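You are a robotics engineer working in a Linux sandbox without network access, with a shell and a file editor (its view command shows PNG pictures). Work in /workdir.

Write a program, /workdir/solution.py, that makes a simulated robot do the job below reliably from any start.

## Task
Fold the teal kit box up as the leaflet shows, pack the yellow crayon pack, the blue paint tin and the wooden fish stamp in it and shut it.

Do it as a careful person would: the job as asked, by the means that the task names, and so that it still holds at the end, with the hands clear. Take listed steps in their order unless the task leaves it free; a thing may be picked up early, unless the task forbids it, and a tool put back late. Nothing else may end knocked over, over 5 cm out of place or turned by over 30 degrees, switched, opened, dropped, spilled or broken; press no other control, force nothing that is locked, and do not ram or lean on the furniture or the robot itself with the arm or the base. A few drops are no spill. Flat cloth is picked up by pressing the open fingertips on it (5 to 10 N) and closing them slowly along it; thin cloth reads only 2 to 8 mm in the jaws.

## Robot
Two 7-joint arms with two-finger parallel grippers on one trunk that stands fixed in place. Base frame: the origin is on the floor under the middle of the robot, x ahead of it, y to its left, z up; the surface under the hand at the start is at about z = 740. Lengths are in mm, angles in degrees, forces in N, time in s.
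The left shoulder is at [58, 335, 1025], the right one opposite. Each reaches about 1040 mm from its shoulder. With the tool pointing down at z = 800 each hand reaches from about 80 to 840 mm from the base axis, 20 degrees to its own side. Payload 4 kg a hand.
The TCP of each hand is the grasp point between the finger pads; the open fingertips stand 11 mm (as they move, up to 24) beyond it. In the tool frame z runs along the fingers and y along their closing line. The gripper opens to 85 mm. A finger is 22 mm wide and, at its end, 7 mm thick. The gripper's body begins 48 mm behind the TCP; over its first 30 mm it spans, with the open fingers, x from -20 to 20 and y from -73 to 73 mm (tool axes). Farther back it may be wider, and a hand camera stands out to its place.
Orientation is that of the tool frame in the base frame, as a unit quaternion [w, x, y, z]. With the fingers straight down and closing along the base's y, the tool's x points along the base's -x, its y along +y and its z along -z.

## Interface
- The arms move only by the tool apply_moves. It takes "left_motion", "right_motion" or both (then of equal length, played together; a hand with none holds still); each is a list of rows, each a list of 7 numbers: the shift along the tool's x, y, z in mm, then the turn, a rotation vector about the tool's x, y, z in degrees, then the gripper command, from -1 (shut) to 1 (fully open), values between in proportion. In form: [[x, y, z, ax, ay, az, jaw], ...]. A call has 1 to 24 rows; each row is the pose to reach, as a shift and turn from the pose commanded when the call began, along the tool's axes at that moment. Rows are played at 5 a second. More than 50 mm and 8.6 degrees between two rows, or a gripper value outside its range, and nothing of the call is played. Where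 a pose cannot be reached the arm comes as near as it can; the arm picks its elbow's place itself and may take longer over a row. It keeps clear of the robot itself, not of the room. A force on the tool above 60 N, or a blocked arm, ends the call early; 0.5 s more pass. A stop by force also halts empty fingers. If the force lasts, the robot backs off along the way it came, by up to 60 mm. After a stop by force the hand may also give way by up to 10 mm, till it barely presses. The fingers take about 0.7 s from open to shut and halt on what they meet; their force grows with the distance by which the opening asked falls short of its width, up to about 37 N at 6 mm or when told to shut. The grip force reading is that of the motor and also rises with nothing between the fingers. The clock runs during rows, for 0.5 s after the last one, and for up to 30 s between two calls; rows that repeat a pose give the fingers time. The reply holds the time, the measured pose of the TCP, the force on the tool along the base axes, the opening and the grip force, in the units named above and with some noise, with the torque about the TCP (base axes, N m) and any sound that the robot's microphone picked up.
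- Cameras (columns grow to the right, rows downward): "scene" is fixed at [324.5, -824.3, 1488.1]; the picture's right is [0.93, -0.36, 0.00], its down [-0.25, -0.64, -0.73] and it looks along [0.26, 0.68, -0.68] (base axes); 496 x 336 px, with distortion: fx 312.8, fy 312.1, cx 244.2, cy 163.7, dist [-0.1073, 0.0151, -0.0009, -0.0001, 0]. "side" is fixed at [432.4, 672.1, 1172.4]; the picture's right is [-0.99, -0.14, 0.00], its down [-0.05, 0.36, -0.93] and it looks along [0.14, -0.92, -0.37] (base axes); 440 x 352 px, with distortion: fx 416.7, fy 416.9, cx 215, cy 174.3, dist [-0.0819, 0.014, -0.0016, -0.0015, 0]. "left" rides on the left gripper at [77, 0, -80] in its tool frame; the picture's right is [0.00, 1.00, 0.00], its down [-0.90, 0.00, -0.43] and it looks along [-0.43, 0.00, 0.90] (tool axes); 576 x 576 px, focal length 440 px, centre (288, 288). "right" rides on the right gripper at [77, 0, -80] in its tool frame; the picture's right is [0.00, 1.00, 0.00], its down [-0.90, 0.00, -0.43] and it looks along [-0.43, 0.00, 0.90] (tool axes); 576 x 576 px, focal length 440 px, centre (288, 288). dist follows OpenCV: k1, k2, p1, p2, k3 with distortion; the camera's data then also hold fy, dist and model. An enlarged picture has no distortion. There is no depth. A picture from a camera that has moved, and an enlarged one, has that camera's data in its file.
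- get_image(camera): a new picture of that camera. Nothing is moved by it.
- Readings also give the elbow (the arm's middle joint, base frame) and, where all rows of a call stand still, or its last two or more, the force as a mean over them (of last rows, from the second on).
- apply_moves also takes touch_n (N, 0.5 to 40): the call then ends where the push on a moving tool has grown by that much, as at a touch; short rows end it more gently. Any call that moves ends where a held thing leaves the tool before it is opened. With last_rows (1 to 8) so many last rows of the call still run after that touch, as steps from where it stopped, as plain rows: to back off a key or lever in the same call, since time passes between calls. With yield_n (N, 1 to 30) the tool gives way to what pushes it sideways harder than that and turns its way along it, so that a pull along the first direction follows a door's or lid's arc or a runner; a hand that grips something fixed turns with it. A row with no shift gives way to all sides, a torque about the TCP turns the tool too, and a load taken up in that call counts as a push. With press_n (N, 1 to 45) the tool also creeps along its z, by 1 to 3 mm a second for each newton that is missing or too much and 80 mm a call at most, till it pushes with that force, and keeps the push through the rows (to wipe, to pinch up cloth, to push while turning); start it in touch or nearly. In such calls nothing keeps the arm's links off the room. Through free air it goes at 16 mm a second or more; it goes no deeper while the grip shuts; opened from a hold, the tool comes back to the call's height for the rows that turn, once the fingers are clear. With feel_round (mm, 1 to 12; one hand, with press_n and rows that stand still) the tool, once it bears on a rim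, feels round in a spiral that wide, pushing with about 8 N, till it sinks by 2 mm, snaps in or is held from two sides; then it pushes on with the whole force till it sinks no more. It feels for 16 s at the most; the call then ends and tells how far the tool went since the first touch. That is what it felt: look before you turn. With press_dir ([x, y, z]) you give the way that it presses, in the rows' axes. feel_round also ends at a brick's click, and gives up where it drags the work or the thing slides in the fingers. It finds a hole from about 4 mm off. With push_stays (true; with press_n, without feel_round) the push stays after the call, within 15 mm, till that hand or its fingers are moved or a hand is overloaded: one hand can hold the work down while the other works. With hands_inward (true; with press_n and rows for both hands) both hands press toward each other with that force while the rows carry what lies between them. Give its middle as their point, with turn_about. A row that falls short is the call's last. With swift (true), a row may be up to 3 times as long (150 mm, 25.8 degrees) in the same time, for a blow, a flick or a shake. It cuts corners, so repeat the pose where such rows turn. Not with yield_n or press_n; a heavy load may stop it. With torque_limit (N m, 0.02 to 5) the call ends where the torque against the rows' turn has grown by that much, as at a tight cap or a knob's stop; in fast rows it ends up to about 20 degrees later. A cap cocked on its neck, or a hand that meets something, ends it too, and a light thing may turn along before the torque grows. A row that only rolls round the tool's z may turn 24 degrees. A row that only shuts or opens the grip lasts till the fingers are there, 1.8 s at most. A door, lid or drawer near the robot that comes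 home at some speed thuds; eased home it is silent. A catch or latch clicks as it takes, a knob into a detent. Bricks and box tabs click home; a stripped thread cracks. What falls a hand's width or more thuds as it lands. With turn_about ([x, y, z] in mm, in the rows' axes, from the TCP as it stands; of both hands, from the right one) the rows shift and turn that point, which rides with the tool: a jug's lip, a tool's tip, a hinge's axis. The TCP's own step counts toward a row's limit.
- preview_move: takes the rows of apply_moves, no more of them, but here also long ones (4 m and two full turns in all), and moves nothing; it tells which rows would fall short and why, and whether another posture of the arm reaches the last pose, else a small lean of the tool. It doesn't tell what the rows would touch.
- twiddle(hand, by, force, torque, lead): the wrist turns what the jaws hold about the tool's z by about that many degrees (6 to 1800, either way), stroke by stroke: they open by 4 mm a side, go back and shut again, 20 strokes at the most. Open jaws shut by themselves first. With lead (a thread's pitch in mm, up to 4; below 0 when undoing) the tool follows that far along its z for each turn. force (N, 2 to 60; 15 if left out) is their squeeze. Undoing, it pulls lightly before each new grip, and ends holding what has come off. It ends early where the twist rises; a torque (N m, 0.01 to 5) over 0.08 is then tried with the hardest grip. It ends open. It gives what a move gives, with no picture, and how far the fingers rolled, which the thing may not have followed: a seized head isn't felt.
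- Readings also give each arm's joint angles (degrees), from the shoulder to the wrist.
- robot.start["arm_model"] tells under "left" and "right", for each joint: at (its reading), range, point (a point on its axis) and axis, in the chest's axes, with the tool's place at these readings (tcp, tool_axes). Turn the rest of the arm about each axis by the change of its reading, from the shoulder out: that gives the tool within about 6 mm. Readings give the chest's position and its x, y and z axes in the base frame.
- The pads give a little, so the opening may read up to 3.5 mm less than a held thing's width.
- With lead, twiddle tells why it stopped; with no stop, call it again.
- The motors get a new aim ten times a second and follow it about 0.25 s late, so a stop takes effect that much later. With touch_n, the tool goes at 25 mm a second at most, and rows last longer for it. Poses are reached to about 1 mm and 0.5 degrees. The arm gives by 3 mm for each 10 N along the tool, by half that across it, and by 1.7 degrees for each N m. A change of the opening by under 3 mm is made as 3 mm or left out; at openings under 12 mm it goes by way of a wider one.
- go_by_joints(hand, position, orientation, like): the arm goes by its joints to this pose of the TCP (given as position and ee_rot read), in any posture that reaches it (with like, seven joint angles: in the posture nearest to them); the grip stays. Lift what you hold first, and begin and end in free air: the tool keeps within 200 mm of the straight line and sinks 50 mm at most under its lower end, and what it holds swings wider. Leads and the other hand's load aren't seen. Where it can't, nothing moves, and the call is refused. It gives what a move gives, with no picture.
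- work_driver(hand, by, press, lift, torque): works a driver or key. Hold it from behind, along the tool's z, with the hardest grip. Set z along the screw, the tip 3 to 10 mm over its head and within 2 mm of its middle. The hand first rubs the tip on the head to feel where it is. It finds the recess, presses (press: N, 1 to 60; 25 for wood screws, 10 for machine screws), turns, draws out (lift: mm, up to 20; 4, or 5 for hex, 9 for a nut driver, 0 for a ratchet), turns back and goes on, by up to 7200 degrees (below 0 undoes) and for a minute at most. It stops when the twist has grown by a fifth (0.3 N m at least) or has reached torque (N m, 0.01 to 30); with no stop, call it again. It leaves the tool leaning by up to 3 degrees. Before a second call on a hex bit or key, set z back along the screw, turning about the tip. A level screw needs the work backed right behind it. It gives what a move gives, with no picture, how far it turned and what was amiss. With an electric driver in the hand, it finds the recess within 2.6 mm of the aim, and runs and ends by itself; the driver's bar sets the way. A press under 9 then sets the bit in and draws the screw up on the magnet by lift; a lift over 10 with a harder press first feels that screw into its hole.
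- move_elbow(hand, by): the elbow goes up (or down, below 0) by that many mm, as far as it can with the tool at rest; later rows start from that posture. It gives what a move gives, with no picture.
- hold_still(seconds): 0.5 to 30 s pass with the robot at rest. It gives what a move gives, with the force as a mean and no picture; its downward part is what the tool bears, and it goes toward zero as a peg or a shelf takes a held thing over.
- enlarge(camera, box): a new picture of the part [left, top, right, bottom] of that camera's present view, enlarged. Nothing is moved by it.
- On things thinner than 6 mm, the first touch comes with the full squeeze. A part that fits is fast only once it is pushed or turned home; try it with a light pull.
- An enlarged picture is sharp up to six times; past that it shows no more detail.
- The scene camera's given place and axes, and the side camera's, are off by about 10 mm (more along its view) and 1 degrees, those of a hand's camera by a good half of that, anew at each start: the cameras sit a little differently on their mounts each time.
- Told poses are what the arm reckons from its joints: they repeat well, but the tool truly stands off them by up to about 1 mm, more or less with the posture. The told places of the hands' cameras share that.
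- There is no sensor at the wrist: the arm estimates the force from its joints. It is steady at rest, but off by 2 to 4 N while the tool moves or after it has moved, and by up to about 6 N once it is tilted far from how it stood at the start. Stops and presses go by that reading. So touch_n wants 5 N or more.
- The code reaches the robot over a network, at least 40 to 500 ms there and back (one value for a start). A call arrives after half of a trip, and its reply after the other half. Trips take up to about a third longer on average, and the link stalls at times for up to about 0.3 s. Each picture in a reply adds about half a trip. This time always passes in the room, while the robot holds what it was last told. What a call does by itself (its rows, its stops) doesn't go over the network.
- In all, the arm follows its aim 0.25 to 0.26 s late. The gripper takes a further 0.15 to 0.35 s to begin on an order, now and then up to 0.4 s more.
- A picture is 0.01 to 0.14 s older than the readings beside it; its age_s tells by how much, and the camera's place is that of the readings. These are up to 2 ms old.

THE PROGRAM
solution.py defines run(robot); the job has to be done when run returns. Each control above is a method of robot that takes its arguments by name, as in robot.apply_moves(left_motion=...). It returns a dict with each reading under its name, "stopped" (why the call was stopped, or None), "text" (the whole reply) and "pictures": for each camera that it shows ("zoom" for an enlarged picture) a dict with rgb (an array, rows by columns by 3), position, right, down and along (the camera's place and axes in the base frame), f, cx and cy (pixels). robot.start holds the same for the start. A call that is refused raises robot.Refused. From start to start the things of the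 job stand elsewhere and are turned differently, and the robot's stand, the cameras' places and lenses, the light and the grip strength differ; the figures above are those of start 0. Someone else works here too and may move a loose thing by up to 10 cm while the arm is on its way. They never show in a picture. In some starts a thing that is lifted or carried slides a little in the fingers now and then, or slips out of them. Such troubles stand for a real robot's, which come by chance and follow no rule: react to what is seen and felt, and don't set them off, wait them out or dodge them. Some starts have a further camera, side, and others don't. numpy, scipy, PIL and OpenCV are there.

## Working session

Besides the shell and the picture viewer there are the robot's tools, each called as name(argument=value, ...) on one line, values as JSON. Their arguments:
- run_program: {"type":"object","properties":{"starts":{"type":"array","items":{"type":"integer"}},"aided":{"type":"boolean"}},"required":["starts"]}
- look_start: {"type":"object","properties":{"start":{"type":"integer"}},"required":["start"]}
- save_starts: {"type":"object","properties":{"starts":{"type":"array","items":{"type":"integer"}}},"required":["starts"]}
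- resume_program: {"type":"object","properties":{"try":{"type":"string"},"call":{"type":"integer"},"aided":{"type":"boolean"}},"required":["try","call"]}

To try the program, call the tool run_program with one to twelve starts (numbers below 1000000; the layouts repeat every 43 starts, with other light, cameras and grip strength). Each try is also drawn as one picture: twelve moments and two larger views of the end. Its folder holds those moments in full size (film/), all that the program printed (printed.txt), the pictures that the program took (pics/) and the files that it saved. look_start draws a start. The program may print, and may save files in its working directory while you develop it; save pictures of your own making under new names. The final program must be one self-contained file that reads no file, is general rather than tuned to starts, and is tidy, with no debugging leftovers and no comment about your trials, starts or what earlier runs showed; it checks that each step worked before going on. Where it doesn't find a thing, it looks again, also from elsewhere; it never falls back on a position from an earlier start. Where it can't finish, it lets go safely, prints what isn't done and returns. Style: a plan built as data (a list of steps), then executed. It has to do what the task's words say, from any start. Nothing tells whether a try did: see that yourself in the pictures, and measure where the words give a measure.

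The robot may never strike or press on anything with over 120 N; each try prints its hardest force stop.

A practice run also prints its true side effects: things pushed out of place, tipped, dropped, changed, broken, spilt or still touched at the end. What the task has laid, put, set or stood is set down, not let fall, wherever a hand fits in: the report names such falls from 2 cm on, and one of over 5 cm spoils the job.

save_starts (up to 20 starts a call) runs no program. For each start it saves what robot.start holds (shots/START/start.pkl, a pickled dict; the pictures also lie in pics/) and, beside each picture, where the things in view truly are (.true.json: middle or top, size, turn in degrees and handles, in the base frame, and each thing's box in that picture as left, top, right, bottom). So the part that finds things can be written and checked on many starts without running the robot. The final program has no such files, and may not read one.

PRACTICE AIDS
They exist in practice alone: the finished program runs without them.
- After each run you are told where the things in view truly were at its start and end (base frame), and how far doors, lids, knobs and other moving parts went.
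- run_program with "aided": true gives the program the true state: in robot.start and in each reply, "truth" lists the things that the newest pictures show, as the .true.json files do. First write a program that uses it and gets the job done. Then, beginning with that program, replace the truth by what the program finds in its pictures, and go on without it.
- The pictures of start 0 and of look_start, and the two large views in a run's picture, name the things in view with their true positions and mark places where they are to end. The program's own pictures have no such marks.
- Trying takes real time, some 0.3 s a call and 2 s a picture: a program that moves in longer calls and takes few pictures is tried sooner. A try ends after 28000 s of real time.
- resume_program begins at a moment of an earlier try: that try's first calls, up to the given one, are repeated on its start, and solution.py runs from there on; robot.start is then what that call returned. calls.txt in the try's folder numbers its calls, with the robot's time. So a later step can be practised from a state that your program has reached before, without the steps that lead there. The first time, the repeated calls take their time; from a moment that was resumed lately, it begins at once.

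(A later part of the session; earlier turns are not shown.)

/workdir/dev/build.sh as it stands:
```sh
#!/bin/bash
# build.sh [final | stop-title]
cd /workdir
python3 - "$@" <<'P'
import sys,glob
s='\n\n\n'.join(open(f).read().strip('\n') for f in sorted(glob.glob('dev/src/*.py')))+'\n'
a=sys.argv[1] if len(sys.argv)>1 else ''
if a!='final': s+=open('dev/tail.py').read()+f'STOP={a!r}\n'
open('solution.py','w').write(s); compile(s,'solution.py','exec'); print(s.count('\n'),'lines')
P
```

```bash
cd /workdir/dev; cat src/b_vision.py; cat src/c_goods.py
```

```text
# ---------------------------------------------------------------- pictures

MOUNT_DOUBT = np.array([5.0, 5.0, 5.0, 0.6, 0.6, 0.6])


def white_balanced(rgb):
    rgb = cv2.GaussianBlur(np.asarray(rgb, np.float32), (0, 0), 0.7)
    level = rgb.mean(axis=2)
    grey = (np.ptp(rgb, axis=2) < 0.25 * level) & (level > 50) & (level < 215)
    if grey.sum() < 500:
        return rgb
    return rgb / np.median(rgb[grey] / level[grey, None], axis=0).astype(np.float32)


class View:
    """A picture with its camera. The mount is the camera's shift and turn from where it is told to be."""

    def __init__(self, picture, camera, mount=np.zeros(6)):
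        self.picture, self.camera, self.mount = picture, camera, mount
        self.rgb = white_balanced(picture["rgb"])
        red, green, blue = np.moveaxis(self.rgb, 2, 0)
        self.tealness = green - red
        self.teal = (self.tealness > 0.2 * (green + red + 20)) & (green > 0.75 * blue)
        self.dark = (self.rgb.max(axis=2) < 45) & ~self.teal
        self.vote = np.where(self.teal, 1.0, np.where(self.dark, 0.0, -1.0))

    def pose(self):
        axes = np.column_stack([self.picture[k] for k in ("right", "down", "along")])
        return self.picture["position"] + axes @ self.mount[:3], axes @ turn(self.mount[3:], 1.0)

    def project(self, points):
        lens = self.picture
        place, axes = self.pose()
        local = (points - place) @ axes
        x, y = np.moveaxis(local[..., :2] / np.maximum(local[..., 2:], 1.0), -1, 0)
        if lens.get("dist") is not None:
            k1, k2, p1, p2, k3 = lens["dist"]
            r = np.minimum(x * x + y * y, 2.0)
            gain = 1 + k1 * r + k2 * r ** 2 + k3 * r ** 3
            x, y = (x * gain + 2 * p1 * x * y + p2 * (r + 2 * x * x),
                    y * gain + 2 * p2 * x * y + p1 * (r + 2 * y * y))
        return np.stack([lens["cx"] + lens["f"] * x, lens["cy"] + (lens.get("fy") or lens["f"]) * y], axis=-1)

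    @staticmethod
    def read(image, pixels, outside=0.0):
        where = [pixels[..., 1], pixels[..., 0]]
        if image.ndim == 3:
            return np.stack([map_coordinates(c, where, order=1, cval=outside) for c in np.moveaxis(image, 2, 0)], -1)
        return map_coordinates(image.astype(np.float32), where, order=1, cval=outside)

    def from_above(self, image, xs, ys, height):
        """The image as it falls on a level plane; rows follow xs and columns ys."""
        grid = np.stack(np.broadcast_arrays(xs[:, None], ys[None, :], TABLE + height), axis=-1)
        return self.read(image, self.project(grid))

    def onto_card(self, frame, places, name, points):
        """Points of a flat panel, taken to that face of the folded panel which the camera sees."""
        axes, shift = places[name]
        middle = axes @ PANELS[name].hinge + shift
        face = np.sign((frame.from_base(self.pose()[0]) - middle) @ axes[:, 2]) * CARD / 2
        return frame.to_base((points + Z * face) @ axes.T + shift)

    def silhouette(self, frame, angles):
        places = folded(angles)
        mask = np.zeros(self.teal.shape, np.uint8)
        for name, p in PANELS.items():
            corners = self.project(self.onto_card(frame, places, name, p.outline))
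            cv2.fillPoly(mask, [np.clip(corners * 8, -4e4, 4e4).astype(np.int32)], 1, shift=3)
        return cv2.morphologyEx(mask, cv2.MORPH_CLOSE, np.ones((5, 5), np.uint8))

    def agreement(self, frame, angles):
        return float((self.vote * self.silhouette(frame, angles)).sum())

    def edges(self, frame, angles, reach):
        """Where the card's rim shows within reach pixels of where it is expected.

        Returns (panel, flat points, normals, pixels found) for each panel, and how many points were sought.
        """
        places, mask = folded(angles), self.silhouette(frame, angles)
        steps = np.arange(-reach - 1.5, reach + 1.6, 0.5)
        found, sought = [], 0
        for name, (points, ahead) in BORDERS.items():
            at = self.project(self.onto_card(frame, places, name, points))
            along = self.project(self.onto_card(frame, places, name, ahead)) - at
            normal = along[:, ::-1] * (1, -1) / (np.linalg.norm(along, axis=1, keepdims=True) + 1e-9)
            side = self.read(mask, at - 4 * normal, np.nan) - self.read(mask, at + 4 * normal, np.nan)
            rim = np.abs(np.nan_to_num(side)) > 0.9
            points, at, normal = points[rim], at[rim], normal[rim] * np.sign(side[rim, None])
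            profile = self.read(self.tealness, at[:, None] + steps[:, None] * normal[:, None], np.nan)
            fall = np.nan_to_num(profile[:, :-6] - profile[:, 6:])
            weight = np.maximum(fall - 0.6 * fall.max(axis=1, keepdims=True, initial=0), 0)
            weight *= np.abs(np.arange(fall.shape[1]) - fall.argmax(axis=1)[:, None]) <= 5
            at = at + normal * (weight @ steps[3:-3] / (weight.sum(axis=1) + 1e-9))[:, None]
            inside, beyond = self.read(self.vote, at - 3.5 * normal), self.read(self.vote, at + 4.5 * normal)
            good = (inside > 0.5) & (beyond < -0.5) & (weight.sum(axis=1) > 0)
            sought += int((inside != 0).sum())
            if good.any():
                found.append((name, points[good], normal[good], at[good]))
        return found, sought


# ---------------------------------------------------------------- finding the box

def search_box(views, angles, guess, shift, yaw_range):
    """The place within shift of the guess where the card's silhouette best covers the teal in the views."""
    cell = 5.0
    span = np.arange(-450, 451, cell)
    wide = np.arange(-450 - shift, 451 + shift, cell)
    seen = [v.from_above(v.vote, guess.x + wide, guess.y + wide, CARD) for v in views]
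    best = (-np.inf, guess)
    for yaw in guess.yaw + np.arange(-yaw_range, yaw_range + 1, 3.0):
        frame, places, score = guess._replace(yaw=yaw), folded(angles), 0.0
        for view, votes in zip(views, seen):
            eye = view.pose()[0]
            shape = np.zeros((len(span),) * 2, np.uint8)
            for name, p in PANELS.items():
                corners = view.onto_card(frame, places, name, p.outline)
                drop = (eye[2] - TABLE - CARD) / np.maximum(eye[2] - corners[:, 2:], 30.0)
                cells = ((eye + (corners - eye) * drop)[:, :2] - (guess.x, guess.y) - span[0]) / cell
                cv2.fillPoly(shape, [np.round(cells[:, ::-1]).astype(np.int32)], 1)
            pattern = 2.0 * shape - cv2.dilate(shape, np.ones((9, 9), np.uint8))
            pattern = pattern.astype(np.float32)
            evidence = np.where(votes > 0, votes, 0.3 * votes).astype(np.float32)
            score = score + cv2.matchTemplate(evidence, pattern, cv2.TM_CCORR)
        i, j = np.unravel_index(score.argmax(), score.shape)
        if score[i, j] > best[0]:
            best = score[i, j], Frame(guess.x - shift + i * cell, guess.y - shift + j * cell, yaw)
    return best[1]


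def fit_box(views, frame, angles, creases=(), calibrate=False, reaches=(14, 8, 4, 3)):
    """Fit the box's place, the given creases and, if asked, the cameras' mounts to the rim of the card.

    Returns the place, the angles and the share of the expected rim that the views confirm.
    """
    cameras = sorted({v.camera for v in views}) if calibrate else []
    mounts = {v.camera: v.mount for v in views}
    start = np.concatenate([frame, [angles.get(c, 0.0) for c in creases], *[mounts[c] for c in cameras]])
    prior = np.concatenate([start[:3 + len(creases)], np.zeros(6 * len(cameras))])
    doubt = np.concatenate([[30, 30, 10], np.full(len(creases), 6.0), np.tile(MOUNT_DOUBT, len(cameras))])

    def unpack(values):
        for view in views:
            if view.camera in cameras:
                view.mount = values[3 + len(creases):].reshape(-1, 6)[cameras.index(view.camera)]
        return Frame(*values[:3]), {**angles, **dict(zip(creases, values[3:]))}

    def misses(values, matches):
        place, bends = unpack(values)
        places = folded(bends)
        return np.concatenate([np.zeros(0)] + [
            ((view.project(view.onto_card(place, places, name, points)) - pixels) * normals).sum(axis=1)
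            for view, (found, _) in zip(views, matches) for name, points, normals, pixels in found])

    def residuals(values, matches, scale):
        miss = misses(values, matches) / scale
        return np.concatenate([scale * np.sign(miss) * np.sqrt(np.log1p(miss ** 2)), (values - prior) / doubt])

    values = start
    for reach in reaches:
        matches = [v.edges(*unpack(values), reach) for v in views]
        values = least_squares(residuals, values, x_scale=doubt, max_nfev=8, args=(matches, reach / 4)).x
    confirmed = (np.abs(misses(values, matches)) < 2).sum()
    return (*unpack(values), confirmed / max(60, sum(sought for _, sought in matches)))


def likeliest(views, frame, angles, choices):
    """Of several states of some creases, the one whose silhouette fits best; the earlier wins a near tie."""
    scores = np.array([sum(view.agreement(frame, {**angles, **choice}) for view in views) for choice in choices])
    return choices[int(np.argmax(scores > scores.max() - 40))]


# ---------------------------------------------------------------- finding the goods

def is_yellow(red, green, blue):
    return (green > 2.1 * blue + 10) & (red < 1.4 * green) & (red > 0.9 * green)


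def is_blue(red, green, blue):
    return (blue > 1.5 * red + 10) & (blue > 1.35 * green)


def is_fish(red, green, blue):
    """The red of the fish's stripes and fins, but not the dots on the paint tin."""
    on_tin = cv2.blur(is_blue(red, green, blue).astype(np.float32), (13, 13)) > 0.15
    return (red > 1.65 * green) & (red > 1.9 * blue) & (red > 90) & ~on_tin


def is_foreign(red, green, blue):
    """Neither the grey table nor the teal card."""
    return (red > 1.3 * blue + 8) | is_blue(red, green, blue)


# size; its colour, with the window in which that is sought and the share that it must fill there;
# the side that is gripped across (0: its length, 1: its width); its place in the box
Good = namedtuple("Good", "size colour window share across slot")
GOODS = {
    "crayon pack": Good((95, 48, 18), is_yellow, 56, 0.35, 1, Frame(-29, 25, 0)),
    "paint tin": Good((100, 52, 19), is_blue, 60, 0.35, 1, Frame(0, -50, 0)),
    "fish stamp": Good((60, 44, 20), is_fish, 30, 0.1, 0, Frame(52, 24, 90)),
}


def outline_score(view, size, top, poses):
    """How well a block's top shows at this height for each (x, y, yaw, % of its size): clear rim, even margin."""
    c, s = np.cos(np.radians(poses[:, 2]))[:, None, None], np.sin(np.radians(poses[:, 2]))[:, None, None]
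    out = np.array([(1, 0), (0, 1), (-1, 0), (0, -1)])[:, None, :]
    half = np.array(size[:2]) / 2
    rim = (out + np.linspace(-0.75, 0.75, 7)[None, :, None] * out[..., ::-1]) * half

    def colours(offset):
        u, v = np.moveaxis(rim * poses[:, 3, None, None, None] / 100 + offset * out, -1, 0)
        x, y = poses[:, 0, None, None] + c * u - s * v, poses[:, 1, None, None] + s * u + c * v
        return view.read(view.rgb, view.project(np.stack([x, y, np.full_like(x, TABLE + top)], axis=-1)))

    inner, outer = colours(-1.6), colours(1.6)
    contrast = np.log(4 + np.linalg.norm(inner - outer, axis=-1)).mean(axis=(1, 2))
    uneven = np.linalg.norm(np.diff(inner, axis=2), axis=-1)
    return contrast - np.log(6 + uneven).mean(axis=(1, 2))


def spot_good(view, good, top, near, radius):
    """The place within radius of near (x, y) where the thing's colour is densest, or None."""
    cell = 2.0
    span = np.arange(-radius - 40, radius + 41, cell)
    rgb = np.moveaxis(view.from_above(view.rgb, near[0] + span, near[1] + span, top), 2, 0)
    mask = good.colour(*rgb).astype(np.float32)
    density = cv2.blur(mask, (round(good.window / cell),) * 2) * (np.hypot(span[:, None], span) <= radius)
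    if density.max() < good.share:
        return None
    i, j = np.unravel_index(density.argmax(), density.shape)
    mask *= np.hypot(span[:, None] - span[i], span - span[j]) < 1.2 * good.window
    return np.array(near[:2]) + (mask.sum(axis=1) @ span, mask.sum(axis=0) @ span) / mask.sum()


def find_good(view, good, top, near, radius):
    """Where the thing lies, with the yaw of its long side, or None."""
    spot = spot_good(view, good, top, near, radius)
    if spot is None:
        return None
    shifts = np.arange(-20, 20.1, 2.0)
    grid = np.meshgrid(spot[0] + shifts, spot[1] + shifts, np.arange(0, 180, 4.0), (95.0, 100.0, 105.0))
    grid = np.stack(grid, axis=-1).reshape(-1, 4)
    fits = [minimize(lambda q: -outline_score(view, good.size, top, q[None])[0], start, method="Nelder-Mead",
                     options={"initial_simplex": start + np.vstack([np.zeros(4), 1.5 * np.eye(4)]),
                              "xatol": 0.2, "fatol": 0.01})
            for start in grid[np.argsort(-outline_score(view, good.size, top, grid))[:4]]]
    best = min(fits, key=lambda fit: fit.fun)
    return Frame(*best.x[:3]) if -best.fun > 0.9 and abs(best.x[3] - 100) < 10 else None
```

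```bash
cd /workdir/dev; cat src/d_arms.py
```

```text
# ---------------------------------------------------------------- moving the arms

SHOULDERS = {LEFT: vec(58, 335, 1025), RIGHT: vec(58, -335, 1025)}
ARM = 715.0     # the farthest that a wrist is sent from its shoulder
HAND = 307.0    # from the wrist to the TCP
OPEN = 85.0
MOST_STRAIN = 31.0      # an arm that lags much farther behind its aim counts as blocked

# A TCP pose with an opening; what is None stays as it is.
Aim = namedtuple("Aim", "place axes gap", defaults=(None, None, None))
STAY = Aim()
# How a hand is used: its axes in the box frame, the point of it that does the work, its opening.
Finger = namedtuple("Finger", "axes point gap")


def lean(to_y=0.0, yaw=0.0):
    """Tool axes: fingers down and camera toward the robot, then turned by yaw, then the wrist leant toward +Y."""
    return turn(X, -to_y) @ turn(Z, yaw) @ np.diag([-1.0, 1.0, -1.0])


def fingertip(axes, gap=0.0, x=0.0, y=0.0, back=0.0):
    """Work with a point at the ends of the fingers, which draw back as they open."""
    length = 23.8 - 0.94 * (56.9 - math.sqrt(57.15 ** 2 - (gap / 2 - 4.9) ** 2))
    return Finger(axes, vec(x, y, length - back), gap)


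def reaching(hand, point, axes, tool_point):
    """The axes, leant toward the robot as far as is needed to bring the tool's point there."""
    for tilt in range(30):
        leant = turn(Y, -tilt) @ axes
        if np.linalg.norm(point - leant @ (tool_point + HAND * Z) - SHOULDERS[hand]) < ARM:
            break
    return leant


class Arms:
    """Plays ways, which are lists of aims, and remembers what each hand was last told."""

    def __init__(self, robot):
        self.robot, self.reading = robot, robot.start
        self.aim = {hand: self.measured(hand) for hand in SHOULDERS}
        self.clicks = 0

    def measured(self, hand):
        w, *xyz = self.reading[f"{hand}_ee_rot"]
        return Aim(np.array(self.reading[f"{hand}_position"], float), Rotation.from_quat([*xyz, w]).as_matrix(),
                   min(self.reading[f"{hand}_finger_gap"], OPEN))

    def force(self, hand):
        return np.array(self.reading[f"{hand}_force"], float)

    def catch_up(self, hand):
        self.aim[hand] = self.measured(hand)._replace(gap=self.aim[hand].gap)

    def spaced(self, hand, way, stride):
        last, aims = self.aim[hand], []
        for aim in way:
            aim = Aim(*(old if new is None else new for old, new in zip(last, aim)))
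            shift, spin = aim.place - last.place, rotation_vector(last.axes.T @ aim.axes)
            count = math.ceil(max(1, np.linalg.norm(shift) / stride, np.linalg.norm(spin) / 7.5))
            aims += [Aim(last.place + shift * k, last.axes @ turn(spin, k), aim.gap)
                     for k in np.linspace(0, 1, count + 1)[1:]]
            last = aim
        return aims

    def row(self, hand, aim):
        place, axes, _ = self.aim[hand]
        return np.concatenate([(aim.place - place) @ axes, rotation_vector(axes.T @ aim.axes),
                               [2 * aim.gap / OPEN - 1]]).tolist()

    def move(self, ways, stride=40.0, touch=None):
        """Play the hands' ways together, at most stride a row. Tells whether they ended at a touch."""
        aims = {hand: self.spaced(hand, way, stride) for hand, way in ways.items()}
        count = max(len(way) for way in aims.values())
        for first in range(0, count, 24):
            part = {hand: (way + way[-1:] * count)[first:min(first + 24, count)] for hand, way in aims.items()}
            rows = {f"{hand}_motion": [self.row(hand, aim) for aim in way] for hand, way in part.items()}
            self.note(self.robot.apply_moves(**rows, **({"touch_n": touch} if touch else {})))
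            self.aim.update({hand: way[-1] for hand, way in part.items()})
            stopped, text = self.reading["stopped"], self.reading["text"]
            if stopped or "out of reach" in text:
                for hand in ways:
                    self.catch_up(hand)
            if "out of reach" in text:
                raise OutOfReach("a hand cannot reach its place")
            if stopped and touch and "left the tool" not in text:
                return True
            if stopped:
                raise Trouble(f"the move was stopped: {stopped}")
        return False

    def approach(self, hand, way, stride=40.0):
        """Play a way through free air, as far as the arm can."""
        with suppress(OutOfReach):
            self.move({hand: way}, stride)
        self.catch_up(hand)

    def shift(self, hand, by, stride=40.0, rest=0):
        self.move({hand: [Aim(self.aim[hand].place + by)] + [STAY] * rest}, stride)

    def bear(self, hand, wanted):
        """Bring the force on a hand that stands on something nearer to the wanted one, by straining the arm."""
        excess, place = self.force(hand) - wanted, self.measured(hand).place
        strain = self.aim[hand].place - place + np.clip(0.6 * excess, -7, 7)
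        aim = place + strain * min(1.0, MOST_STRAIN / np.linalg.norm(strain))
        if math.dist(aim, self.aim[hand].place) > 1.8:
            self.move({hand: [Aim(aim), STAY]}, 6)

    def grip(self, hand, gap):
        """Ask for an opening and return the one that the fingers come to."""
        self.move({hand: [Aim(gap=gap), STAY, STAY]})
        return self.measured(hand).gap

    def wait(self, seconds):
        self.note(self.robot.hold_still(seconds=seconds))

    def note(self, reading):
        self.reading = reading
        self.clicks += reading["text"].count("click")
```

```bash
cd /workdir/dev; sed -n 1,330p src/e_job.py
```

```text
# ---------------------------------------------------------------- working at the box

def lookout(x, y, z, axes):
    """A station from which an open hand looks: how it is held, and its place in the box frame."""
    return Finger(axes, np.zeros(3), OPEN), vec(x, y, z)


OVER = lookout(0, 53, 260, lean(yaw=-90))
BEHIND = lookout(-60, -300, 220, lean(-25))
ASIDE = lookout(-60, 300, 220, lean(25))
AHEAD = lookout(-20, 195, 220, lean(20))
ACROSS = lookout(-60, 100, 200, lean(yaw=90))
ROOM = Frame(0, 0, 0)


class Job:
    """What is known of the box, and the moves and looks that the steps are made of."""

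    def __init__(self, robot):
        self.robot, self.arms = robot, Arms(robot)
        self.frame = None
        self.angles = {}        # of the creases
        self.loose = set()      # the creases that are measured at each look
        self.mounts = {}
        self.views = {}
        self.berth = None       # where the box is being slid to

    def at(self, hand, finger, place, frame=None):
        """The aim that brings the finger's point to a place in the box frame, or in the given frame."""
        frame = frame or self.frame
        point = frame.to_base(place)
        axes = reaching(hand, point, frame.axes @ finger.axes, finger.point)
        return Aim(point - axes @ finger.point, axes, finger.gap)

    def tip(self, hand, finger):
        place, axes, _ = self.arms.measured(hand)
        return self.frame.from_base(place + axes @ finger.point)

    def trace(self, hand, finger, places, stride=40.0, rest=0):
        self.arms.move({hand: [self.at(hand, finger, place) for place in places] + [STAY] * rest}, stride)

    def descend(self, hand, finger, place, height=75.0, frame=None):
        """Go over a place and come down to it gently."""
        self.arms.move({hand: [self.at(hand, finger, vec(*place[:2], height), frame)]})
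        self.arms.catch_up(hand)
        if self.arms.move({hand: [self.at(hand, finger, place, frame)]}, 10, touch=12):
            raise Trouble(f"something is in the way of the {hand} hand")

    def hold(self, hand, spot, to_y, force):
        """Pin the card with one hand, and see with the other that it lies where it was last seen."""
        other, station = (RIGHT, BEHIND) if hand == LEFT else (LEFT, ASIDE)
        finger = fingertip(lean(to_y))
        self.stand({other: station, hand: (finger, vec(*spot, 120))})
        self.descend(hand, finger, vec(*spot, CARD + 11), 50)
        wanted = self.arms.force(hand) + force * Z
        self.trace(hand, finger, [vec(*spot, CARD + 1 - 0.5 * force)], 6, rest=1)
        for _ in range(3):
            self.arms.bear(hand, wanted)
        frame, _, share = fit_box([self.view(other)], self.frame, self.angles)
        if share < 0.25 or math.dist(frame[:2], self.frame[:2]) > 12:
            raise Trouble("the box has moved")

    def clear(self):
        """Let go of the card and raise both hands."""
        for hand in SHOULDERS:
            place, axes, gap = self.arms.measured(hand)
            if gap > self.arms.aim[hand].gap + 1.5:
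                self.arms.grip(hand, min(gap + 20, OPEN))
            if place[2] < TABLE + 150:
                back = place + 20 * (Z - axes[:, 2])
                way = [place, place + 4 * Z, back, vec(*back[:2], TABLE + 170)]
                self.arms.approach(hand, [Aim(point) for point in way], 30)

    def stand(self, stations, frame=None):
        """Send hands to stations round the box, one after the other. Stations keep to the robot's axes."""
        frame = (frame or self.frame)._replace(yaw=0)
        for hand, station in stations.items():
            self.arms.approach(hand, [self.at(hand, *station, frame)])

    def view(self, camera):
        picture = self.robot.get_image(camera=camera)["pictures"][camera]
        self.views[camera] = View(picture, camera, self.mounts.get(camera, np.zeros(6)))
        return self.views[camera]

    def look(self, *questions, station=OVER):
        """Measure the box's place and creases. A question lists the states that some creases may now be in."""
        self.clear()
        for place in (station, station, BEHIND if station is OVER else OVER, station):
            self.stand({LEFT: ASIDE, RIGHT: place})
            views = [self.view(RIGHT), self.view(LEFT)]
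            before = self.frame
            share = self.measure(views, questions)
            if share < 0.5:
                self.frame = search_box(views, self.angles, before, 130, 36)
                share = self.measure(views, questions)
            if share < 0.3:
                self.frame = search_box(views + [self.view("scene")], self.angles, before, 250, 60)
            elif place is station and math.dist(self.frame[:2], before[:2]) < 40:
                return
        raise Trouble("the box is not to be seen")

    def measure(self, views, questions):
        for states in questions:
            self.angles.update(likeliest(views, self.frame, self.angles, states))
        self.frame, self.angles, share = fit_box(views, self.frame, self.angles, sorted(self.loose))
        return share


# ---------------------------------------------------------------- bringing the box within reach

WORK_X = 490.0


def survey(job):
    """Find the blank, and learn from it how the hands' cameras sit on their mounts."""
    views = [job.view(camera) for camera in ("scene", LEFT, RIGHT)]
    job.frame, job.mounts = search_box(views, {}, Frame(550, -100, 0), 350, 60), {}
    views = []
    for stations in ({RIGHT: BEHIND, LEFT: ACROSS}, {LEFT: ASIDE, RIGHT: OVER}):
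        job.stand(stations)
        views += [job.view(RIGHT), job.view(LEFT)]
    job.frame = search_box(views, {}, job.frame, 130, 12)
    job.frame, _, share = fit_box(views, job.frame, {}, calibrate=True, reaches=(20, 14, 8, 4, 3))
    if share < 0.6:
        raise Trouble("the pictures of the blank do not agree")
    job.mounts = {view.camera: view.mount for view in views}


def surveyed(job):
    return bool(job.mounts)


def table_edge(job, least):
    """The first x from least on at which the right hand feels the table, beyond the end of the lid."""
    finger, y = fingertip(lean(), x=-11), job.frame.y - 440
    job.descend(RIGHT, finger, vec(least, y, 6), frame=ROOM)
    for x in np.arange(least, job.frame.x, 15):
        if job.arms.move({RIGHT: [job.at(RIGHT, finger, vec(x, y, -6), ROOM)]}, 3, touch=7):
            job.clear()
            return x
        job.arms.move({RIGHT: [job.at(RIGHT, finger, vec(x + on, y, 6), ROOM) for on in (0, 15)]})
    raise Trouble("the table's edge was not found")


def free_to(job, x):
    """The y up to which the table is clear ahead of the front wall, if the box lies at this x."""
    job.stand({LEFT: ASIDE}, job.frame._replace(x=x))
    view = job.view(LEFT)
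    ys = job.frame.y + np.arange(100, 372, 2.0)
    taken = is_foreign(*np.moveaxis(view.from_above(view.rgb, x + np.arange(-85, 110, 2.0), ys, 6), 2, 0))
    taken = cv2.morphologyEx(taken.astype(np.uint8), cv2.MORPH_OPEN, np.ones((5, 5), np.uint8)).any(axis=0)
    return ys[taken].min(initial=ys[-1])


def slide(job, room, most_y):
    """Pull the box by its near side till it lies square to the robot, with so much room ahead of its middle."""
    x = job.berth.x if job.berth else table_edge(job, min(job.frame.x, WORK_X) - 110) + 110
    job.berth = Frame(x, min(free_to(job, x) - room, most_y), 0)
    if berthed(job):
        return
    finger, spot = fingertip(lean(yaw=-90), 36), vec(-93, -35, 28)
    job.descend(RIGHT, finger, spot)
    if job.arms.grip(RIGHT, 0) < 1.5:
        raise Trouble("the near side was missed")
    job.arms.move({RIGHT: [job.at(RIGHT, finger, spot, job.berth)._replace(gap=0), STAY]}, 10)
    job.frame = job.berth


def berthed(job, *_):
    off = np.subtract(job.frame, job.berth or math.inf)
    return abs(off[0]) < 10 and -20 < off[1] < 8 and abs(off[2]) < 3


def slid(job, *_):
    job.look()
    return berthed(job)


# ---------------------------------------------------------------- folding

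def rim(hinge, out, length, angle):
    """The point so far from a crease on the outer face of a panel that stands at this angle."""
    return hinge + length * (cos(angle) * out + sin(angle) * Z) - CARD / 2 * (cos(angle) * Z - sin(angle) * out)


def behind_rim(hinge, out, length, angle):
    """Where a fingertip pushes a panel over: under its rim while it rises, on its face once it is past upright."""
    if angle > 90:
        return rim(hinge, out, length - 12, angle)
    place = rim(hinge, out, length - np.interp(angle, (40, 80), (6, 0)), angle)
    return vec(*place[:2], max(place[2] - 12, 1.5))


def butt(job, hand, finger, edge, out, push):
    """Push a finger against the rim of a flat panel. It bears on the table, or it would ride up over the card.

    Where the panel overhangs the table, the finger stays just high enough not to catch the table's edge.
    """
    start = vec(*(edge + 6 * out)[:2], -3.5)
    job.descend(hand, finger, start + 10 * Z, 65)
    job.trace(hand, finger, [start], 4, rest=1)
    if job.tip(hand, finger)[2] < -1.8:
        start[2] = 0.6
    job.trace(hand, finger, [start, start - 6 * out, start - (6 + push) * out], 4, rest=1)


# its length; the fingers that pry it up and that push it over; how far it is overbent so that it springs
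# back to about upright; the least angle at which it may then stand
Fold = namedtuple("Fold", "length pry push overbend least")
FAR_EDGE, NEAR_EDGE = fingertip(lean(), x=11), fingertip(lean(), x=-11)
FOLDS = {
    "far side": Fold(53.5, FAR_EDGE, FAR_EDGE, 165, 78),
    "near side": Fold(53.5, NEAR_EDGE, NEAR_EDGE, 165, 78),
    "far wing": Fold(45.5, FAR_EDGE, FAR_EDGE, 165, 87),
    "near wing": Fold(45.5, NEAR_EDGE, NEAR_EDGE, 165, 87),
    "flap": Fold(45.0, fingertip(lean(-10), 30, y=-15), fingertip(lean(-15), y=7, back=1.3), 136, 65),
}


def pry(job, name):
    """Push on the rim of a flat panel till the card is about to slide, and lift it by friction."""
    length, finger = FOLDS[name].length, FOLDS[name].pry
    hinge, out = PANELS[name].hinge, PANELS[name].out
    butt(job, RIGHT, finger, rim(hinge, out, length, 0), out, 12)
    depth, lack = 13.0, 2.0
    while lack >= 2 and depth < 26:
        depth = min(depth + lack, 26)
        job.trace(RIGHT, finger, [rim(hinge, out, length - depth, 0) + 0.5 * Z], 3, rest=1)
        lack = 20 - job.arms.force(RIGHT) @ job.frame.axes @ out
    slipped = length - (job.tip(RIGHT, finger) - hinge) @ out
    if depth - slipped < 5:
        raise Trouble(f"the finger rode up over the {name}")
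    job.frame = Frame(*job.frame.to_base(-slipped * out)[:2], job.frame.yaw)
    job.trace(RIGHT, finger, [rim(hinge, out, length - np.interp(a, (35, 56), (depth - slipped, 8)), a) - Z
                              for a in np.linspace(5, 56, 14)] + [rim(hinge, out, length + 8, 56)], 6)


def bend(job, name):
    """Get behind a short panel, prying it up if it lies flat, and overbend it."""
    length, _, finger, overbend, _ = FOLDS[name]
    hinge, out = PANELS[name].hinge, PANELS[name].out
    job.loose.add(name)
    if job.angles.get(name, 0) < 15:
        pry(job, name)
    outside = rim(hinge, out, length + 6, 0)
    job.descend(RIGHT, finger, outside + 7.5 * Z, 65)
    job.trace(RIGHT, finger, [outside + 2.5 * Z]
              + [behind_rim(hinge, out, length, a) for a in np.linspace(12, overbend, 20)])
    job.arms.wait(3.5)
    back = [behind_rim(hinge, out, length, a) for a in np.linspace(overbend, 60, 6)]
    job.trace(RIGHT, finger, back + [vec(*back[-1][:2], 85)], 16)


def unbent(job, names):
    return [name for name in names if job.angles.get(name, 0) < FOLDS[name].least]


def fold(job, names, hold):
    job.hold(LEFT, *hold)
    for name in unbent(job, names):
        bend(job, name)


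def ear_states(job, names):
    """Ears may get bent outward as their side is overbent."""
    ears = [ear for ear, p in PANELS.items() if p.parent in names and job.angles.get(ear, 0) < 60]
    return [[{ear: angle} for angle in (-35, -15, 0)] for ear in ears]


def stand_up(job, names, _):
    questions = [[{name: angle} for angle in (85, 70, 55, 25, 0)] for name in names if name != "flap"]
    if "flap" in names:
        job.look([{"flap": angle} for angle in (85, 70, 55, 25, 0)], station=BEHIND)
        job.loose.discard("flap")
    job.look(*questions, *ear_states(job, names))
    return not unbent(job, names)


def untucked(job, names):
    return [name for name in names if job.angles.get(name, 0) < 60]


def tuck_ear(job, hand, finger, name):
    """Swing an ear in round its upright crease, well past square."""
    hinge = PANELS[name].hinge
    sx, sy = np.sign(hinge[:2])

    def behind_ear(angle):
        along, off = vec(-sx * sin(angle), sy * cos(angle)), vec(sx * cos(angle), sy * sin(angle))
        clearance = CARD / 2 + np.abs(off) @ (11, 7.5, 0)
        return vec(91.5 * sx, hinge[1], np.interp(angle, (20, 100), (8, 22))) + 42 * along + clearance * off

    job.descend(hand, finger, behind_ear(-65))
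    job.trace(hand, finger, [behind_ear(a) for a in np.linspace(-55, 165, 21)])
    job.arms.wait(3.5)
    job.trace(hand, finger, [behind_ear(a) for a in np.linspace(150, 70, 5)] + [vec(*behind_ear(70)[:2], 80)])


def tuck_ears(job, names, hand):
    if hand == LEFT:
        job.hold(RIGHT, (0, -25), -28, 30)
    else:
        job.hold(LEFT, (0, 20), 35, 30)
    for name in untucked(job, names):
        tuck_ear(job, hand, fingertip(lean(15 if hand == LEFT else -10)), name)


def tucked(job, names, _):
    job.look(*([{name: angle} for angle in (90, 20, 0, -35)] for name in names))
    return not untucked(job, names)


FRONT = 111.8   # from the front crease to the rim of the inner wall, lying flat
STRIP = ("front wall", "wall top", "inner wall")
LOCKED = dict(zip(STRIP, (90, 82, 98)))
STRIP_STATES = [dict(zip(STRIP, angles)) for angles in (
    (45, 15, 0), (33, 20, 0), (20, 15, 5), (55, 30, 10), (52, 56, 35), (70, 60, 45), (0, 6, 0), (0, 0, 0))]


def square_sides(job):
    """Push both sides upright, which brings the tops of the front ears down level."""
    for sx in (1, -1):
        finger = fingertip(lean(15), x=11 * sx)
        job.descend(LEFT, finger, vec(112 * sx, 50, 40))
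        job.trace(LEFT, finger, [vec(x * sx, 50, 40) for x in (100, 94, 88, 88, 88, 88, 94, 108)]
                  + [vec(108 * sx, 50, 100)])


def raise_front(job):
    """Pry the front strip up by its rim and bend it past upright, so that a finger can get behind it."""
```

```bash
cd /workdir/dev; sed -n 330,620p src/e_job.py; cat tail.py; cat rep.sh; cat expbuild.sh
```

```text
    """Pry the front strip up by its rim and bend it past upright, so that a finger can get behind it."""
    hinge, pad = PANELS["front wall"].hinge, fingertip(lean(10), 30, y=15)
    butt(job, LEFT, pad, rim(hinge, Y, FRONT, 0), Y, 13)
    job.trace(LEFT, pad, [rim(hinge, Y, FRONT - np.interp(a, (0, 30, 70), (12, 14, 4)), a)
                          - np.interp(a, (0, 70), (1, 14)) * Z for a in 100 * np.linspace(0, 1, 22) ** 1.4], rest=2)
    job.trace(LEFT, pad, [rim(hinge, Y, FRONT + 15, 100)], 8)
    job.stand({LEFT: AHEAD})
    job.angles.update(likeliest([job.view(LEFT)], job.frame, job.angles, STRIP_STATES))


def roll_front(job):
    """Roll the front strip over the ears, then pinch it and rock it till its tabs click into the base."""
    hinge, arms, gap = PANELS["front wall"].hinge, job.arms, 42

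    def outer(to_y, place):
        return job.at(LEFT, fingertip(lean(to_y), gap, y=-gap / 2 - 7, back=1.3), place)

    def inner(to_y, y, z):
        return job.at(LEFT, fingertip(lean(to_y), gap, y=-gap / 2), vec(0, y, z))

    def pinching(to_y, width):
        return job.at(LEFT, Finger(lean(to_y), 6 * Z, 0), vec(0, 98 - width / 2, 28))

    if job.angles["wall top"] < 45:
        arms.move({LEFT: [outer(8, vec(0, 200, 150)), outer(8, vec(0, 200, 52))]
                   + [outer(8, rim(hinge, Y, FRONT - 4, a) - 11 * Z) for a in np.linspace(36, 90, 12)] + [STAY]})
        arms.move({LEFT: [outer(8 + a / 7.5, rim(hinge + WALL * Z, Y, 44, 90 + a)) for a in np.linspace(5, 90, 18)]})
    else:
        arms.move({LEFT: [inner(20, 100, 120)]})
        arms.move({LEFT: [inner(20, 95, 60), inner(20, 65, 55)]}, 5)
    arms.move({LEFT: [inner(*stage) for stage in (
        (14, 58, 45), (8, 58, 35), (0, 58, 22), (0, 66, 16), (0, 76, 11))] + [STAY] * 2}, 3)
    clicks = arms.clicks
    arms.move({LEFT: [pinching(0, 26)] + [STAY] * 3})
    if arms.measured(LEFT).gap < 6:
        raise Trouble("the front strip was missed")
    for to_y in (-9, 9) * 6:
        arms.move({LEFT: [pinching(to_y, arms.measured(LEFT).gap)] + [STAY] * 3})
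        if arms.clicks >= clicks + 2:
            break
    arms.move({LEFT: [pinching(0, arms.measured(LEFT).gap)] + [STAY] * 2})


def lock_front(job):
    job.hold(RIGHT, (0, -45), -28, 30)
    square_sides(job)
    job.angles.update({"far side": 90, "near side": 90})
    for _ in range(5):
        if job.angles.get("front wall", 0) < 25:
            raise_front(job)
    if job.angles["front wall"] < 25:
        raise Trouble("the front strip keeps slipping off the finger")
    roll_front(job)


def front_locked(job):
    job.loose.clear()
    job.look([LOCKED] + STRIP_STATES)
    return job.angles["front wall"] == LOCKED["front wall"]


def slope(angle):
    return vec(0, -cos(angle), sin(angle))


def on_lid(wall, lid, along, inward=0.0):
    """The point so far along the lid and off its inner face, with the back wall and the lid at these angles."""
    return PANELS["back wall"].hinge + WALL * slope(wall) + along * slope(wall + lid) + inward * slope(wall + lid + 90)


def raise_back(job):
    """Take the lid by its near wing and stand the back wall up, which leaves it raised off the table."""
    job.hold(LEFT, (20, -30), 28, 25)
    job.loose = {"back wall", "lid"}

    def on_wing(wall, gap, inward=20.5):
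        lid = -wall / 9
        return job.at(RIGHT, fingertip(lean(wall + lid - 50, -90), gap), on_lid(wall, lid, 115, inward) - 87 * X)

    job.arms.move({RIGHT: [on_wing(0, 40, 130)]})
    job.arms.catch_up(RIGHT)
    if job.arms.move({RIGHT: [on_wing(0, 40)]}, 10, touch=12) or job.arms.grip(RIGHT, 0) < 1:
        raise Trouble("the wing was missed")
    job.arms.move({RIGHT: [on_wing(wall, 0) for wall in np.linspace(6, 90, 15)]})
    job.arms.wait(4)
    job.arms.move({RIGHT: [on_wing(wall, 0) for wall in np.linspace(84, 42, 8)]})
    job.arms.grip(RIGHT, 30)
    job.arms.move({RIGHT: [on_wing(42, 30, 100)]})


LID_STATES = [{"back wall": wall, "lid": lid} for wall, lid in (
    (88, 92), (88, 75), (80, 55), (70, 30), (55, 10), (40, -5), (30, -10), (20, -10), (10, -5), (0, 0))]


def back_raised(job):
    job.look(LID_STATES)
    return job.angles["back wall"] > 8


# ---------------------------------------------------------------- packing

BOARD = 8.0
CARRY = 76.0


def seek(job, good):
    """Look for a thing with the left camera, from several places."""
    for x, y in ((20, 280), (120, 330), (-60, 230), (0, 100), (0, 430)):
        job.stand({LEFT: lookout(x, y, 240, lean())})
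        place = find_good(job.view(LEFT), good, BOARD + good.size[2], job.frame.to_base(vec(x + 60, y)), 280)
        if place:
            return place
    raise Trouble("it is not to be seen")


def grasp_frame(good, place):
    """The frame in which the hand, unturned, has its fingers on the sides by which the thing is gripped."""
    return place._replace(yaw=wrap(place.yaw + 90 * (1 - good.across), -10, 180))


def pick(job, good, axes):
    """Take a thing up with the left hand; returns the frame of the place where it was gripped."""
    arms, width = job.arms, good.size[good.across]
    finger = fingertip(axes, width + 18)
    place = seek(job, good)
    for _ in range(4):
        grasp = grasp_frame(good, place)
        arms.move({LEFT: [job.at(LEFT, finger, 110 * Z, grasp)._replace(gap=OPEN)]})
        seen = find_good(job.view(LEFT), good, BOARD + good.size[2], place, 130)
        settled = seen and math.dist(seen[:2], place[:2]) < 10
        place = seen or seek(job, good)
        if settled:
            break
    grasp = grasp_frame(good, place)
    job.descend(LEFT, finger, (BOARD + 8) * Z, 70, grasp)
    arms.move({LEFT: [job.at(LEFT, finger, -4 * Z, grasp)]}, 2, touch=6)
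    arms.shift(LEFT, 6.5 * Z)
    if abs(arms.grip(LEFT, 0) - width + 1.5) > 4:
        arms.grip(LEFT, finger.gap)
        raise Trouble("the fingers did not shut on its sides")
    return grasp


def carry(job, good, axes, target):
    """Lift the held thing over the walls, take it to the target frame, set it down there and let go."""
    arms, width = job.arms, good.size[good.across]
    finger = fingertip(axes, width)._replace(gap=0)
    arms.shift(LEFT, (CARRY - job.tip(LEFT, finger)[2]) * Z, 15)
    arms.move({LEFT: [job.at(LEFT, finger, CARRY * Z, target)]}, 20)
    if arms.measured(LEFT).gap < width - 6:
        raise Trouble("it slipped out of the fingers")
    job.descend(LEFT, finger, 20 * Z, CARRY, target)
    arms.move({LEFT: [job.at(LEFT, finger, -3 * Z, target)]}, 2, touch=6)
    arms.grip(LEFT, width + 10)
    arms.shift(LEFT, 80 * Z, 15)


def pack(job, name):
    good = GOODS[name]
    job.stand({RIGHT: BEHIND})
    middle = job.frame.to_base(vec(*good.slot[:2]))
    target = Frame(*middle[:2], job.frame.yaw)
    axes = target.axes.T @ job.at(LEFT, fingertip(lean()), 6 * Z, target).axes
    origin = pick(job, good, axes)
    try:
        carry(job, good, axes, target)
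    except Trouble:
        if job.arms.measured(LEFT).gap > good.size[good.across] - 6:
            carry(job, good, axes, origin)
        raise


def inside(job, good):
    place = find_good(job.views[RIGHT], good, CARD + good.size[2], job.frame, 90)
    if not place:
        return False
    corners = [place.to_base(vec(sx * good.size[0], sy * good.size[1]) / 2) for sx in (-1, 1) for sy in (-1, 1)]
    return np.abs(job.frame.from_base(corners)[:, :2] - (0, -3)).max() < 92


def packed(job, name):
    job.look()
    return inside(job, GOODS[name])


# ---------------------------------------------------------------- shutting

def shut(job):
    """Push the lid over against the left hand, steer its flap in behind the front wall and press it home."""
    arms = job.arms

    def behind_lid(wall, lid, along):
        finger = fingertip(lean(np.interp(wall + lid, (100, 180), (-45, -20)), -25), y=5, back=0.8)
        return job.at(RIGHT, finger, on_lid(wall, lid, along, -CARD / 2))

    def on_flap(lid, push):
        return job.at(LEFT, fingertip(lean(55)), on_lid(90, lid, LID + 5.5 - push, 24))

    job.stand({RIGHT: BEHIND})
    stop, pusher = fingertip(lean(50)), fingertip(lean(-45, -25), y=5, back=0.8)
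    job.descend(LEFT, stop, vec(0, 118, 30))
    job.trace(LEFT, stop, [vec(0, 105, 30)], 5)
    job.trace(RIGHT, pusher, [vec(0, -400, 200)])
    job.descend(RIGHT, pusher, vec(0, -390, 20))
    job.trace(RIGHT, pusher, [vec(0, -345, 14)], 10)
    stages = np.array([(4, 0, 162), (25, 0, 162), (45, 5, 160), (55, 10, 140), (66, 20, 110), (72, 30, 110),
                       (79, 45, 115), (85, 60, 120), (90, 64, 120)])
    way = [behind_lid(*(a + (b - a) * k)) for a, b in zip(stages, stages[1:]) for k in (0, 1 / 3, 2 / 3, 1)]
    if arms.move({RIGHT: way}, 10, touch=22):
        raise Trouble("a wing of the lid is caught")
    job.trace(LEFT, stop, [vec(0, 120, 40), vec(0, 120, 110)])
    arms.move({LEFT: [on_flap(64, -8)]})
    arms.move({LEFT: [on_flap(64, 7), STAY]}, 4)
    arms.move({LEFT: [on_flap(lid, 7) for lid in range(66, 81, 2)] + [STAY],
               RIGHT: [behind_lid(90, lid, 125) for lid in range(66, 81, 2)] + [STAY]})
    arms.shift(LEFT, job.frame.axes @ vec(0, 30, 10))
    arms.shift(LEFT, job.frame.axes @ vec(0, 70, 70))
    arms.move({RIGHT: [behind_lid(90, lid, 135) for lid in (85, 92)] + [STAY] * 2}, 3)
    for _ in range(3):
        arms.wait(30)
    arms.shift(RIGHT, 25 * Z, 3)


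def lid_angle(view, frame):
    """The lid's angle by the white front edge of its label, as seen from ahead; 0 if that does not show."""
    def whiteness(lid, along):
        line = on_lid(90, lid, along, -CARD / 2) + np.arange(-70, 71, 5)[:, None] * X
        return np.percentile(view.read(view.rgb, view.project(frame.to_base(line))).min(axis=1), 25) + 20

    steps = {lid: whiteness(lid, LID - 4) / whiteness(lid, LID + 4) for lid in np.arange(60, 95, 0.5)}
    clear = [lid for lid, step in steps.items() if step > max(2, 0.8 * max(steps.values()))]
    return np.median(clear) if clear else 0


def is_shut(job):
    job.clear()
    job.arms.wait(10)
    job.look(LID_STATES, [{"flap": angle} for angle in (88, 0)])
    wall, lid, flap = (job.angles[name] for name in ("back wall", "lid", "flap"))
    return wall + lid > 140 and flap > 0 and lid_angle(job.views[LEFT], job.frame) > 85


# ---------------------------------------------------------------- the plan

Step = namedtuple("Step", "title action check arguments", defaults=((),))
PLAN = [
    Step("find the blank", survey, surveyed),
    Step("fold the near side up", fold, stand_up, (["near side"], ((25, 22), 30, 37))),
    Step("slide the blank within reach", slide, slid, (246, -110)),
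    Step("fold the far side up", fold, stand_up, (["far side"], ((-15, 24), 33, 37))),
    Step("turn the back ears in", tuck_ears, tucked, (["far back ear", "near back ear"], RIGHT)),
    Step("turn the front ears in", tuck_ears, tucked, (["far front ear", "near front ear"], LEFT)),
    Step("roll the front wall in and lock its tabs", lock_front, front_locked),
    Step("slide the lid within reach", slide, slid, (138, -100)),
    Step("fold the lid's wings and flap up", fold, stand_up, (["far wing", "near wing", "flap"], ((0, -200), 32, 37))),
    Step("raise the back wall", raise_back, back_raised),
    *(Step(f"pack the {name}", pack, packed, (name,)) for name in GOODS),
    Step("shut the lid", shut, is_shut),
]
TRIES = 5


def carry_out(job, step):
    """Do a step until its check passes; tells whether it did."""
    for _ in range(TRIES):
        try:
            step.action(job, *step.arguments)
        except (Trouble, job.robot.Refused) as trouble:
            print(f"{step.title}: {trouble}")
        try:
            if step.check(job, *step.arguments):
                return True
        except (Trouble, job.robot.Refused) as trouble:
            print(f"{step.title}, checking: {trouble}")
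    return False


def run(robot):
    job = Job(robot)
    for index, step in enumerate(PLAN):
        if not carry_out(job, step):
            job.clear()
            print("Not done: " + "; ".join(rest.title for rest in PLAN[index:]) + ".")
            return
    print("The box is folded, packed and shut.")


# ================= DEBUG TAIL
import pickle as _pk, glob as _glob, time as _time
np.set_printoptions(suppress=True, precision=1, linewidth=220)
_N={'right side':'nS','left side':'fS','right front ear':'nFE','left front ear':'fFE','right back ear':'nBE','left back ear':'fBE','front wall':'h0','wall top':'h1','inner wall':'h2','back wall':'BW','lid':'LID','right lid wing':'nW','left lid wing':'fW','lid flap':'FL'}
_M={'near side':'nS','far side':'fS','near front ear':'nFE','far front ear':'fFE','near back ear':'nBE','far back ear':'fBE','front wall':'h0','wall top':'h1','inner wall':'h2','back wall':'BW','lid':'LID','near wing':'nW','far wing':'fW','flap':'FL'}
class _Spy:
    def __init__(s, robot): s.r=robot; s.n=0; s.th={}; s.shown={}; s.job=None; s.log=open('moves.txt','w'); s.eat(robot.start); s.t=robot.start['t']; s.pics=0
    def eat(s, r):
        t=r.get('truth') or []
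        if isinstance(t,dict): t=t['things']
        s.th.update({e['name'].replace('teal kit box','').strip():e for e in t})
    def state(s, full=False):
        a={_N[k]:round(v.get('now',0)) for k,v in s.th.items() if k in _N}
        out=' '.join(f'{k}={v}' for k,v in a.items() if (abs(v)>1 if full else abs(v-s.shown.get(k,0))>1))
        if not full: s.shown.update({k:v for k,v in a.items() if abs(v-s.shown.get(k,0))>1})
        b=s.th.get(''); f=s.job and s.job.frame
        if b and f: out+=f" box{f.from_base([*b['centre'][:2],740])[:2]} {wrap(b['yaw']-f.yaw,-90,180):.1f}"+(f" tilt{b['tilt']}" if b.get('tilt') else '')
        return out
    def __getattr__(s, name):
        v=getattr(s.r,name)
        if name in('start','Refused'): return v
        def call(**kw):
            r=v(**kw); s.n+=1; s.eat(r); s.t=r.get('t',s.t)
            import sys
            fr=sys._getframe(1); chain=[]
            while fr and fr.f_code.co_name not in('carry_out','run'):
                if fr.f_code.co_name not in('move','trace','shift','<listcomp>','counted','_look','_fit'): chain.append(f'{fr.f_code.co_name}:{fr.f_lineno}')
                fr=fr.f_back
            line=f"[{s.n}] {s.t:.0f} {'>'.join(chain[::-1])} "
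            if name=='get_image': s.pics+=1; line+=f"pic {kw['camera']}"
            else:
                f=(s.job and s.job.frame) or ROOM
                for h in(LEFT,RIGHT):
                    if h+'_motion' in kw or name=='hold_still':
                        w,*q=r[h+'_ee_rot']; R=Rotation.from_quat([*q,w]).as_matrix(); g=r[h+'_finger_gap']
                        line+=f" {h[0]}:{f.from_base(r[h+'_position']+R@fingertip(R,min(g,85)).point)} F{np.array(r[h+'_force'])@f.axes} g{g:.0f}"
                line+=' '+s.state()
                extra=[l for l in r['text'].split('\n') if not l.startswith(('t:','left_','right_','chest','left joints','right joints','stops so far'))]
                if extra:
                    line+=f' TEXT{extra}'
                    if not any('as was asked' in l for l in extra): print('   ',line[:420])
            s.log.write(line+'\n'); s.log.flush()
            return r
        return call
_fit0=fit_box
def fit_box(views,frame,angles,creases=(),**kw):
    out=_fit0(views,frame,angles,creases,**kw)
    b=_spy.th.get(''); f=out[0]
    err=f"err{-f.from_base([*b['centre'][:2],740])[:2]} {-wrap(b['yaw']-f.yaw,-90,180):.1f}" if b else ''
    _spy.log.write(f"   fit {len(views)} share {out[2]:.2f} {np.array(f)} {err} "+' '.join(f'{_M[k]}={v:.0f}' for k,v in out[1].items())+(f' mounts {[v.mount for v in views[:2]]}' if kw.get('calibrate') else '')+'\n')
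    _spy.fit=f"share {out[2]:.2f} {np.array(f)} {err} est: "+' '.join(f'{_M[k]}={v:.0f}' for k,v in out[1].items() if k in creases)
    return out
_find0=find_good
def find_good(view,good,top,near,radius):
    f=_find0(view,good,top,near,radius); name=[k for k,v in GOODS.items() if v is good][0]
    t=[v for k,v in _spy.th.items() if name in k]
    _spy.log.write(f"   find {name} {f and np.array(f)} "+(f"err {np.array([f.x-t[0]['centre'][0],f.y-t[0]['centre'][1],wrap(f.yaw-t[0]['yaw'],-90,180)])} z{t[0]['centre'][2]}" if f and t else '')+'\n')
    return f
def run(robot):
    global _spy
    _spy=_Spy(robot); job=Job(_spy); _spy.job=job; first=0; saved={}; _spy.fit=''
    key=lambda r:(r['t'],*r['left_position'],*r['right_position'])
    if robot.start['t']>0:
        for f in sorted(_glob.glob('/workdir/runs/*/job.pkl'))[::-1]:
            try: d=_pk.load(open(f,'rb'))
            except Exception: continue
            k=key(robot.start); m=[q for q in d if abs(q[0]-k[0])<25 and np.abs(np.subtract(q[1:],k[1:])).max()<0.6]
            if m:
                first,st,th=d[min(m,key=lambda q:abs(q[0]-k[0]))]; _spy.th={**th,**_spy.th}
                for a,v in st.items(): setattr(job,a,Frame(*v) if a in('frame','berth') and v else v)
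                first=[s.title for s in PLAN].index(first)+1
                job.arms.aim={h:a._replace(gap=OPEN) for h,a in job.arms.aim.items()}
                print('restored',f,first); break
        else: print('NOT RESTORED'); return
    for step in PLAN[first:]:
        n0=[0]; act=step.action
        def counted(*a): n0[0]+=1; _spy.log.write(f'== {step.title} #{n0[0]}\n'); return act(*a)
        ok=carry_out(job,step._replace(action=counted))
        print(f"[{_spy.n}] t={_spy.t:.0f} {step.title} x{n0[0]} {'ok' if ok else 'FAILED'} | {_spy.fit} | {_spy.state(True)}")
        saved[key(job.arms.reading)]=(step.title,{a:(tuple(v) if isinstance(v,Frame) else v) for a,v in vars(job).items() if a not in('robot','arms','views')},dict(_spy.th))
        _pk.dump(saved,open('job.pkl','wb'))
        if not ok or (STOP and STOP in step.title): job.clear(); return
    print('ALL DONE')
#!/bin/bash
# rep.sh NNN : brief report of each try of a batch
cd /workdir
for d in runs/$1_start*; do echo "-- $d: $(grep -E '^\[[0-9]+\] t=' $d/printed.txt | cut -d'|' -f1 | grep -v 'x1 ok' | tr '\n' ';') $(tail -1 $d/printed.txt | cut -c1-20) pries=$(grep -c 'raise_front.*butt:[0-9]*>descend:[0-9]*  l' $d/moves.txt)"; grep -vE '^\[[0-9]+\] t=|^    \[|ALL DONE' $d/printed.txt | cut -c1-150 | sort | uniq -c; done
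#!/bin/bash
cd /workdir; dev/build.sh "" >/dev/null; cat dev/expbase.py "$1" >> solution.py; python3 -c "compile(open('solution.py').read(),'s','exec')"
```

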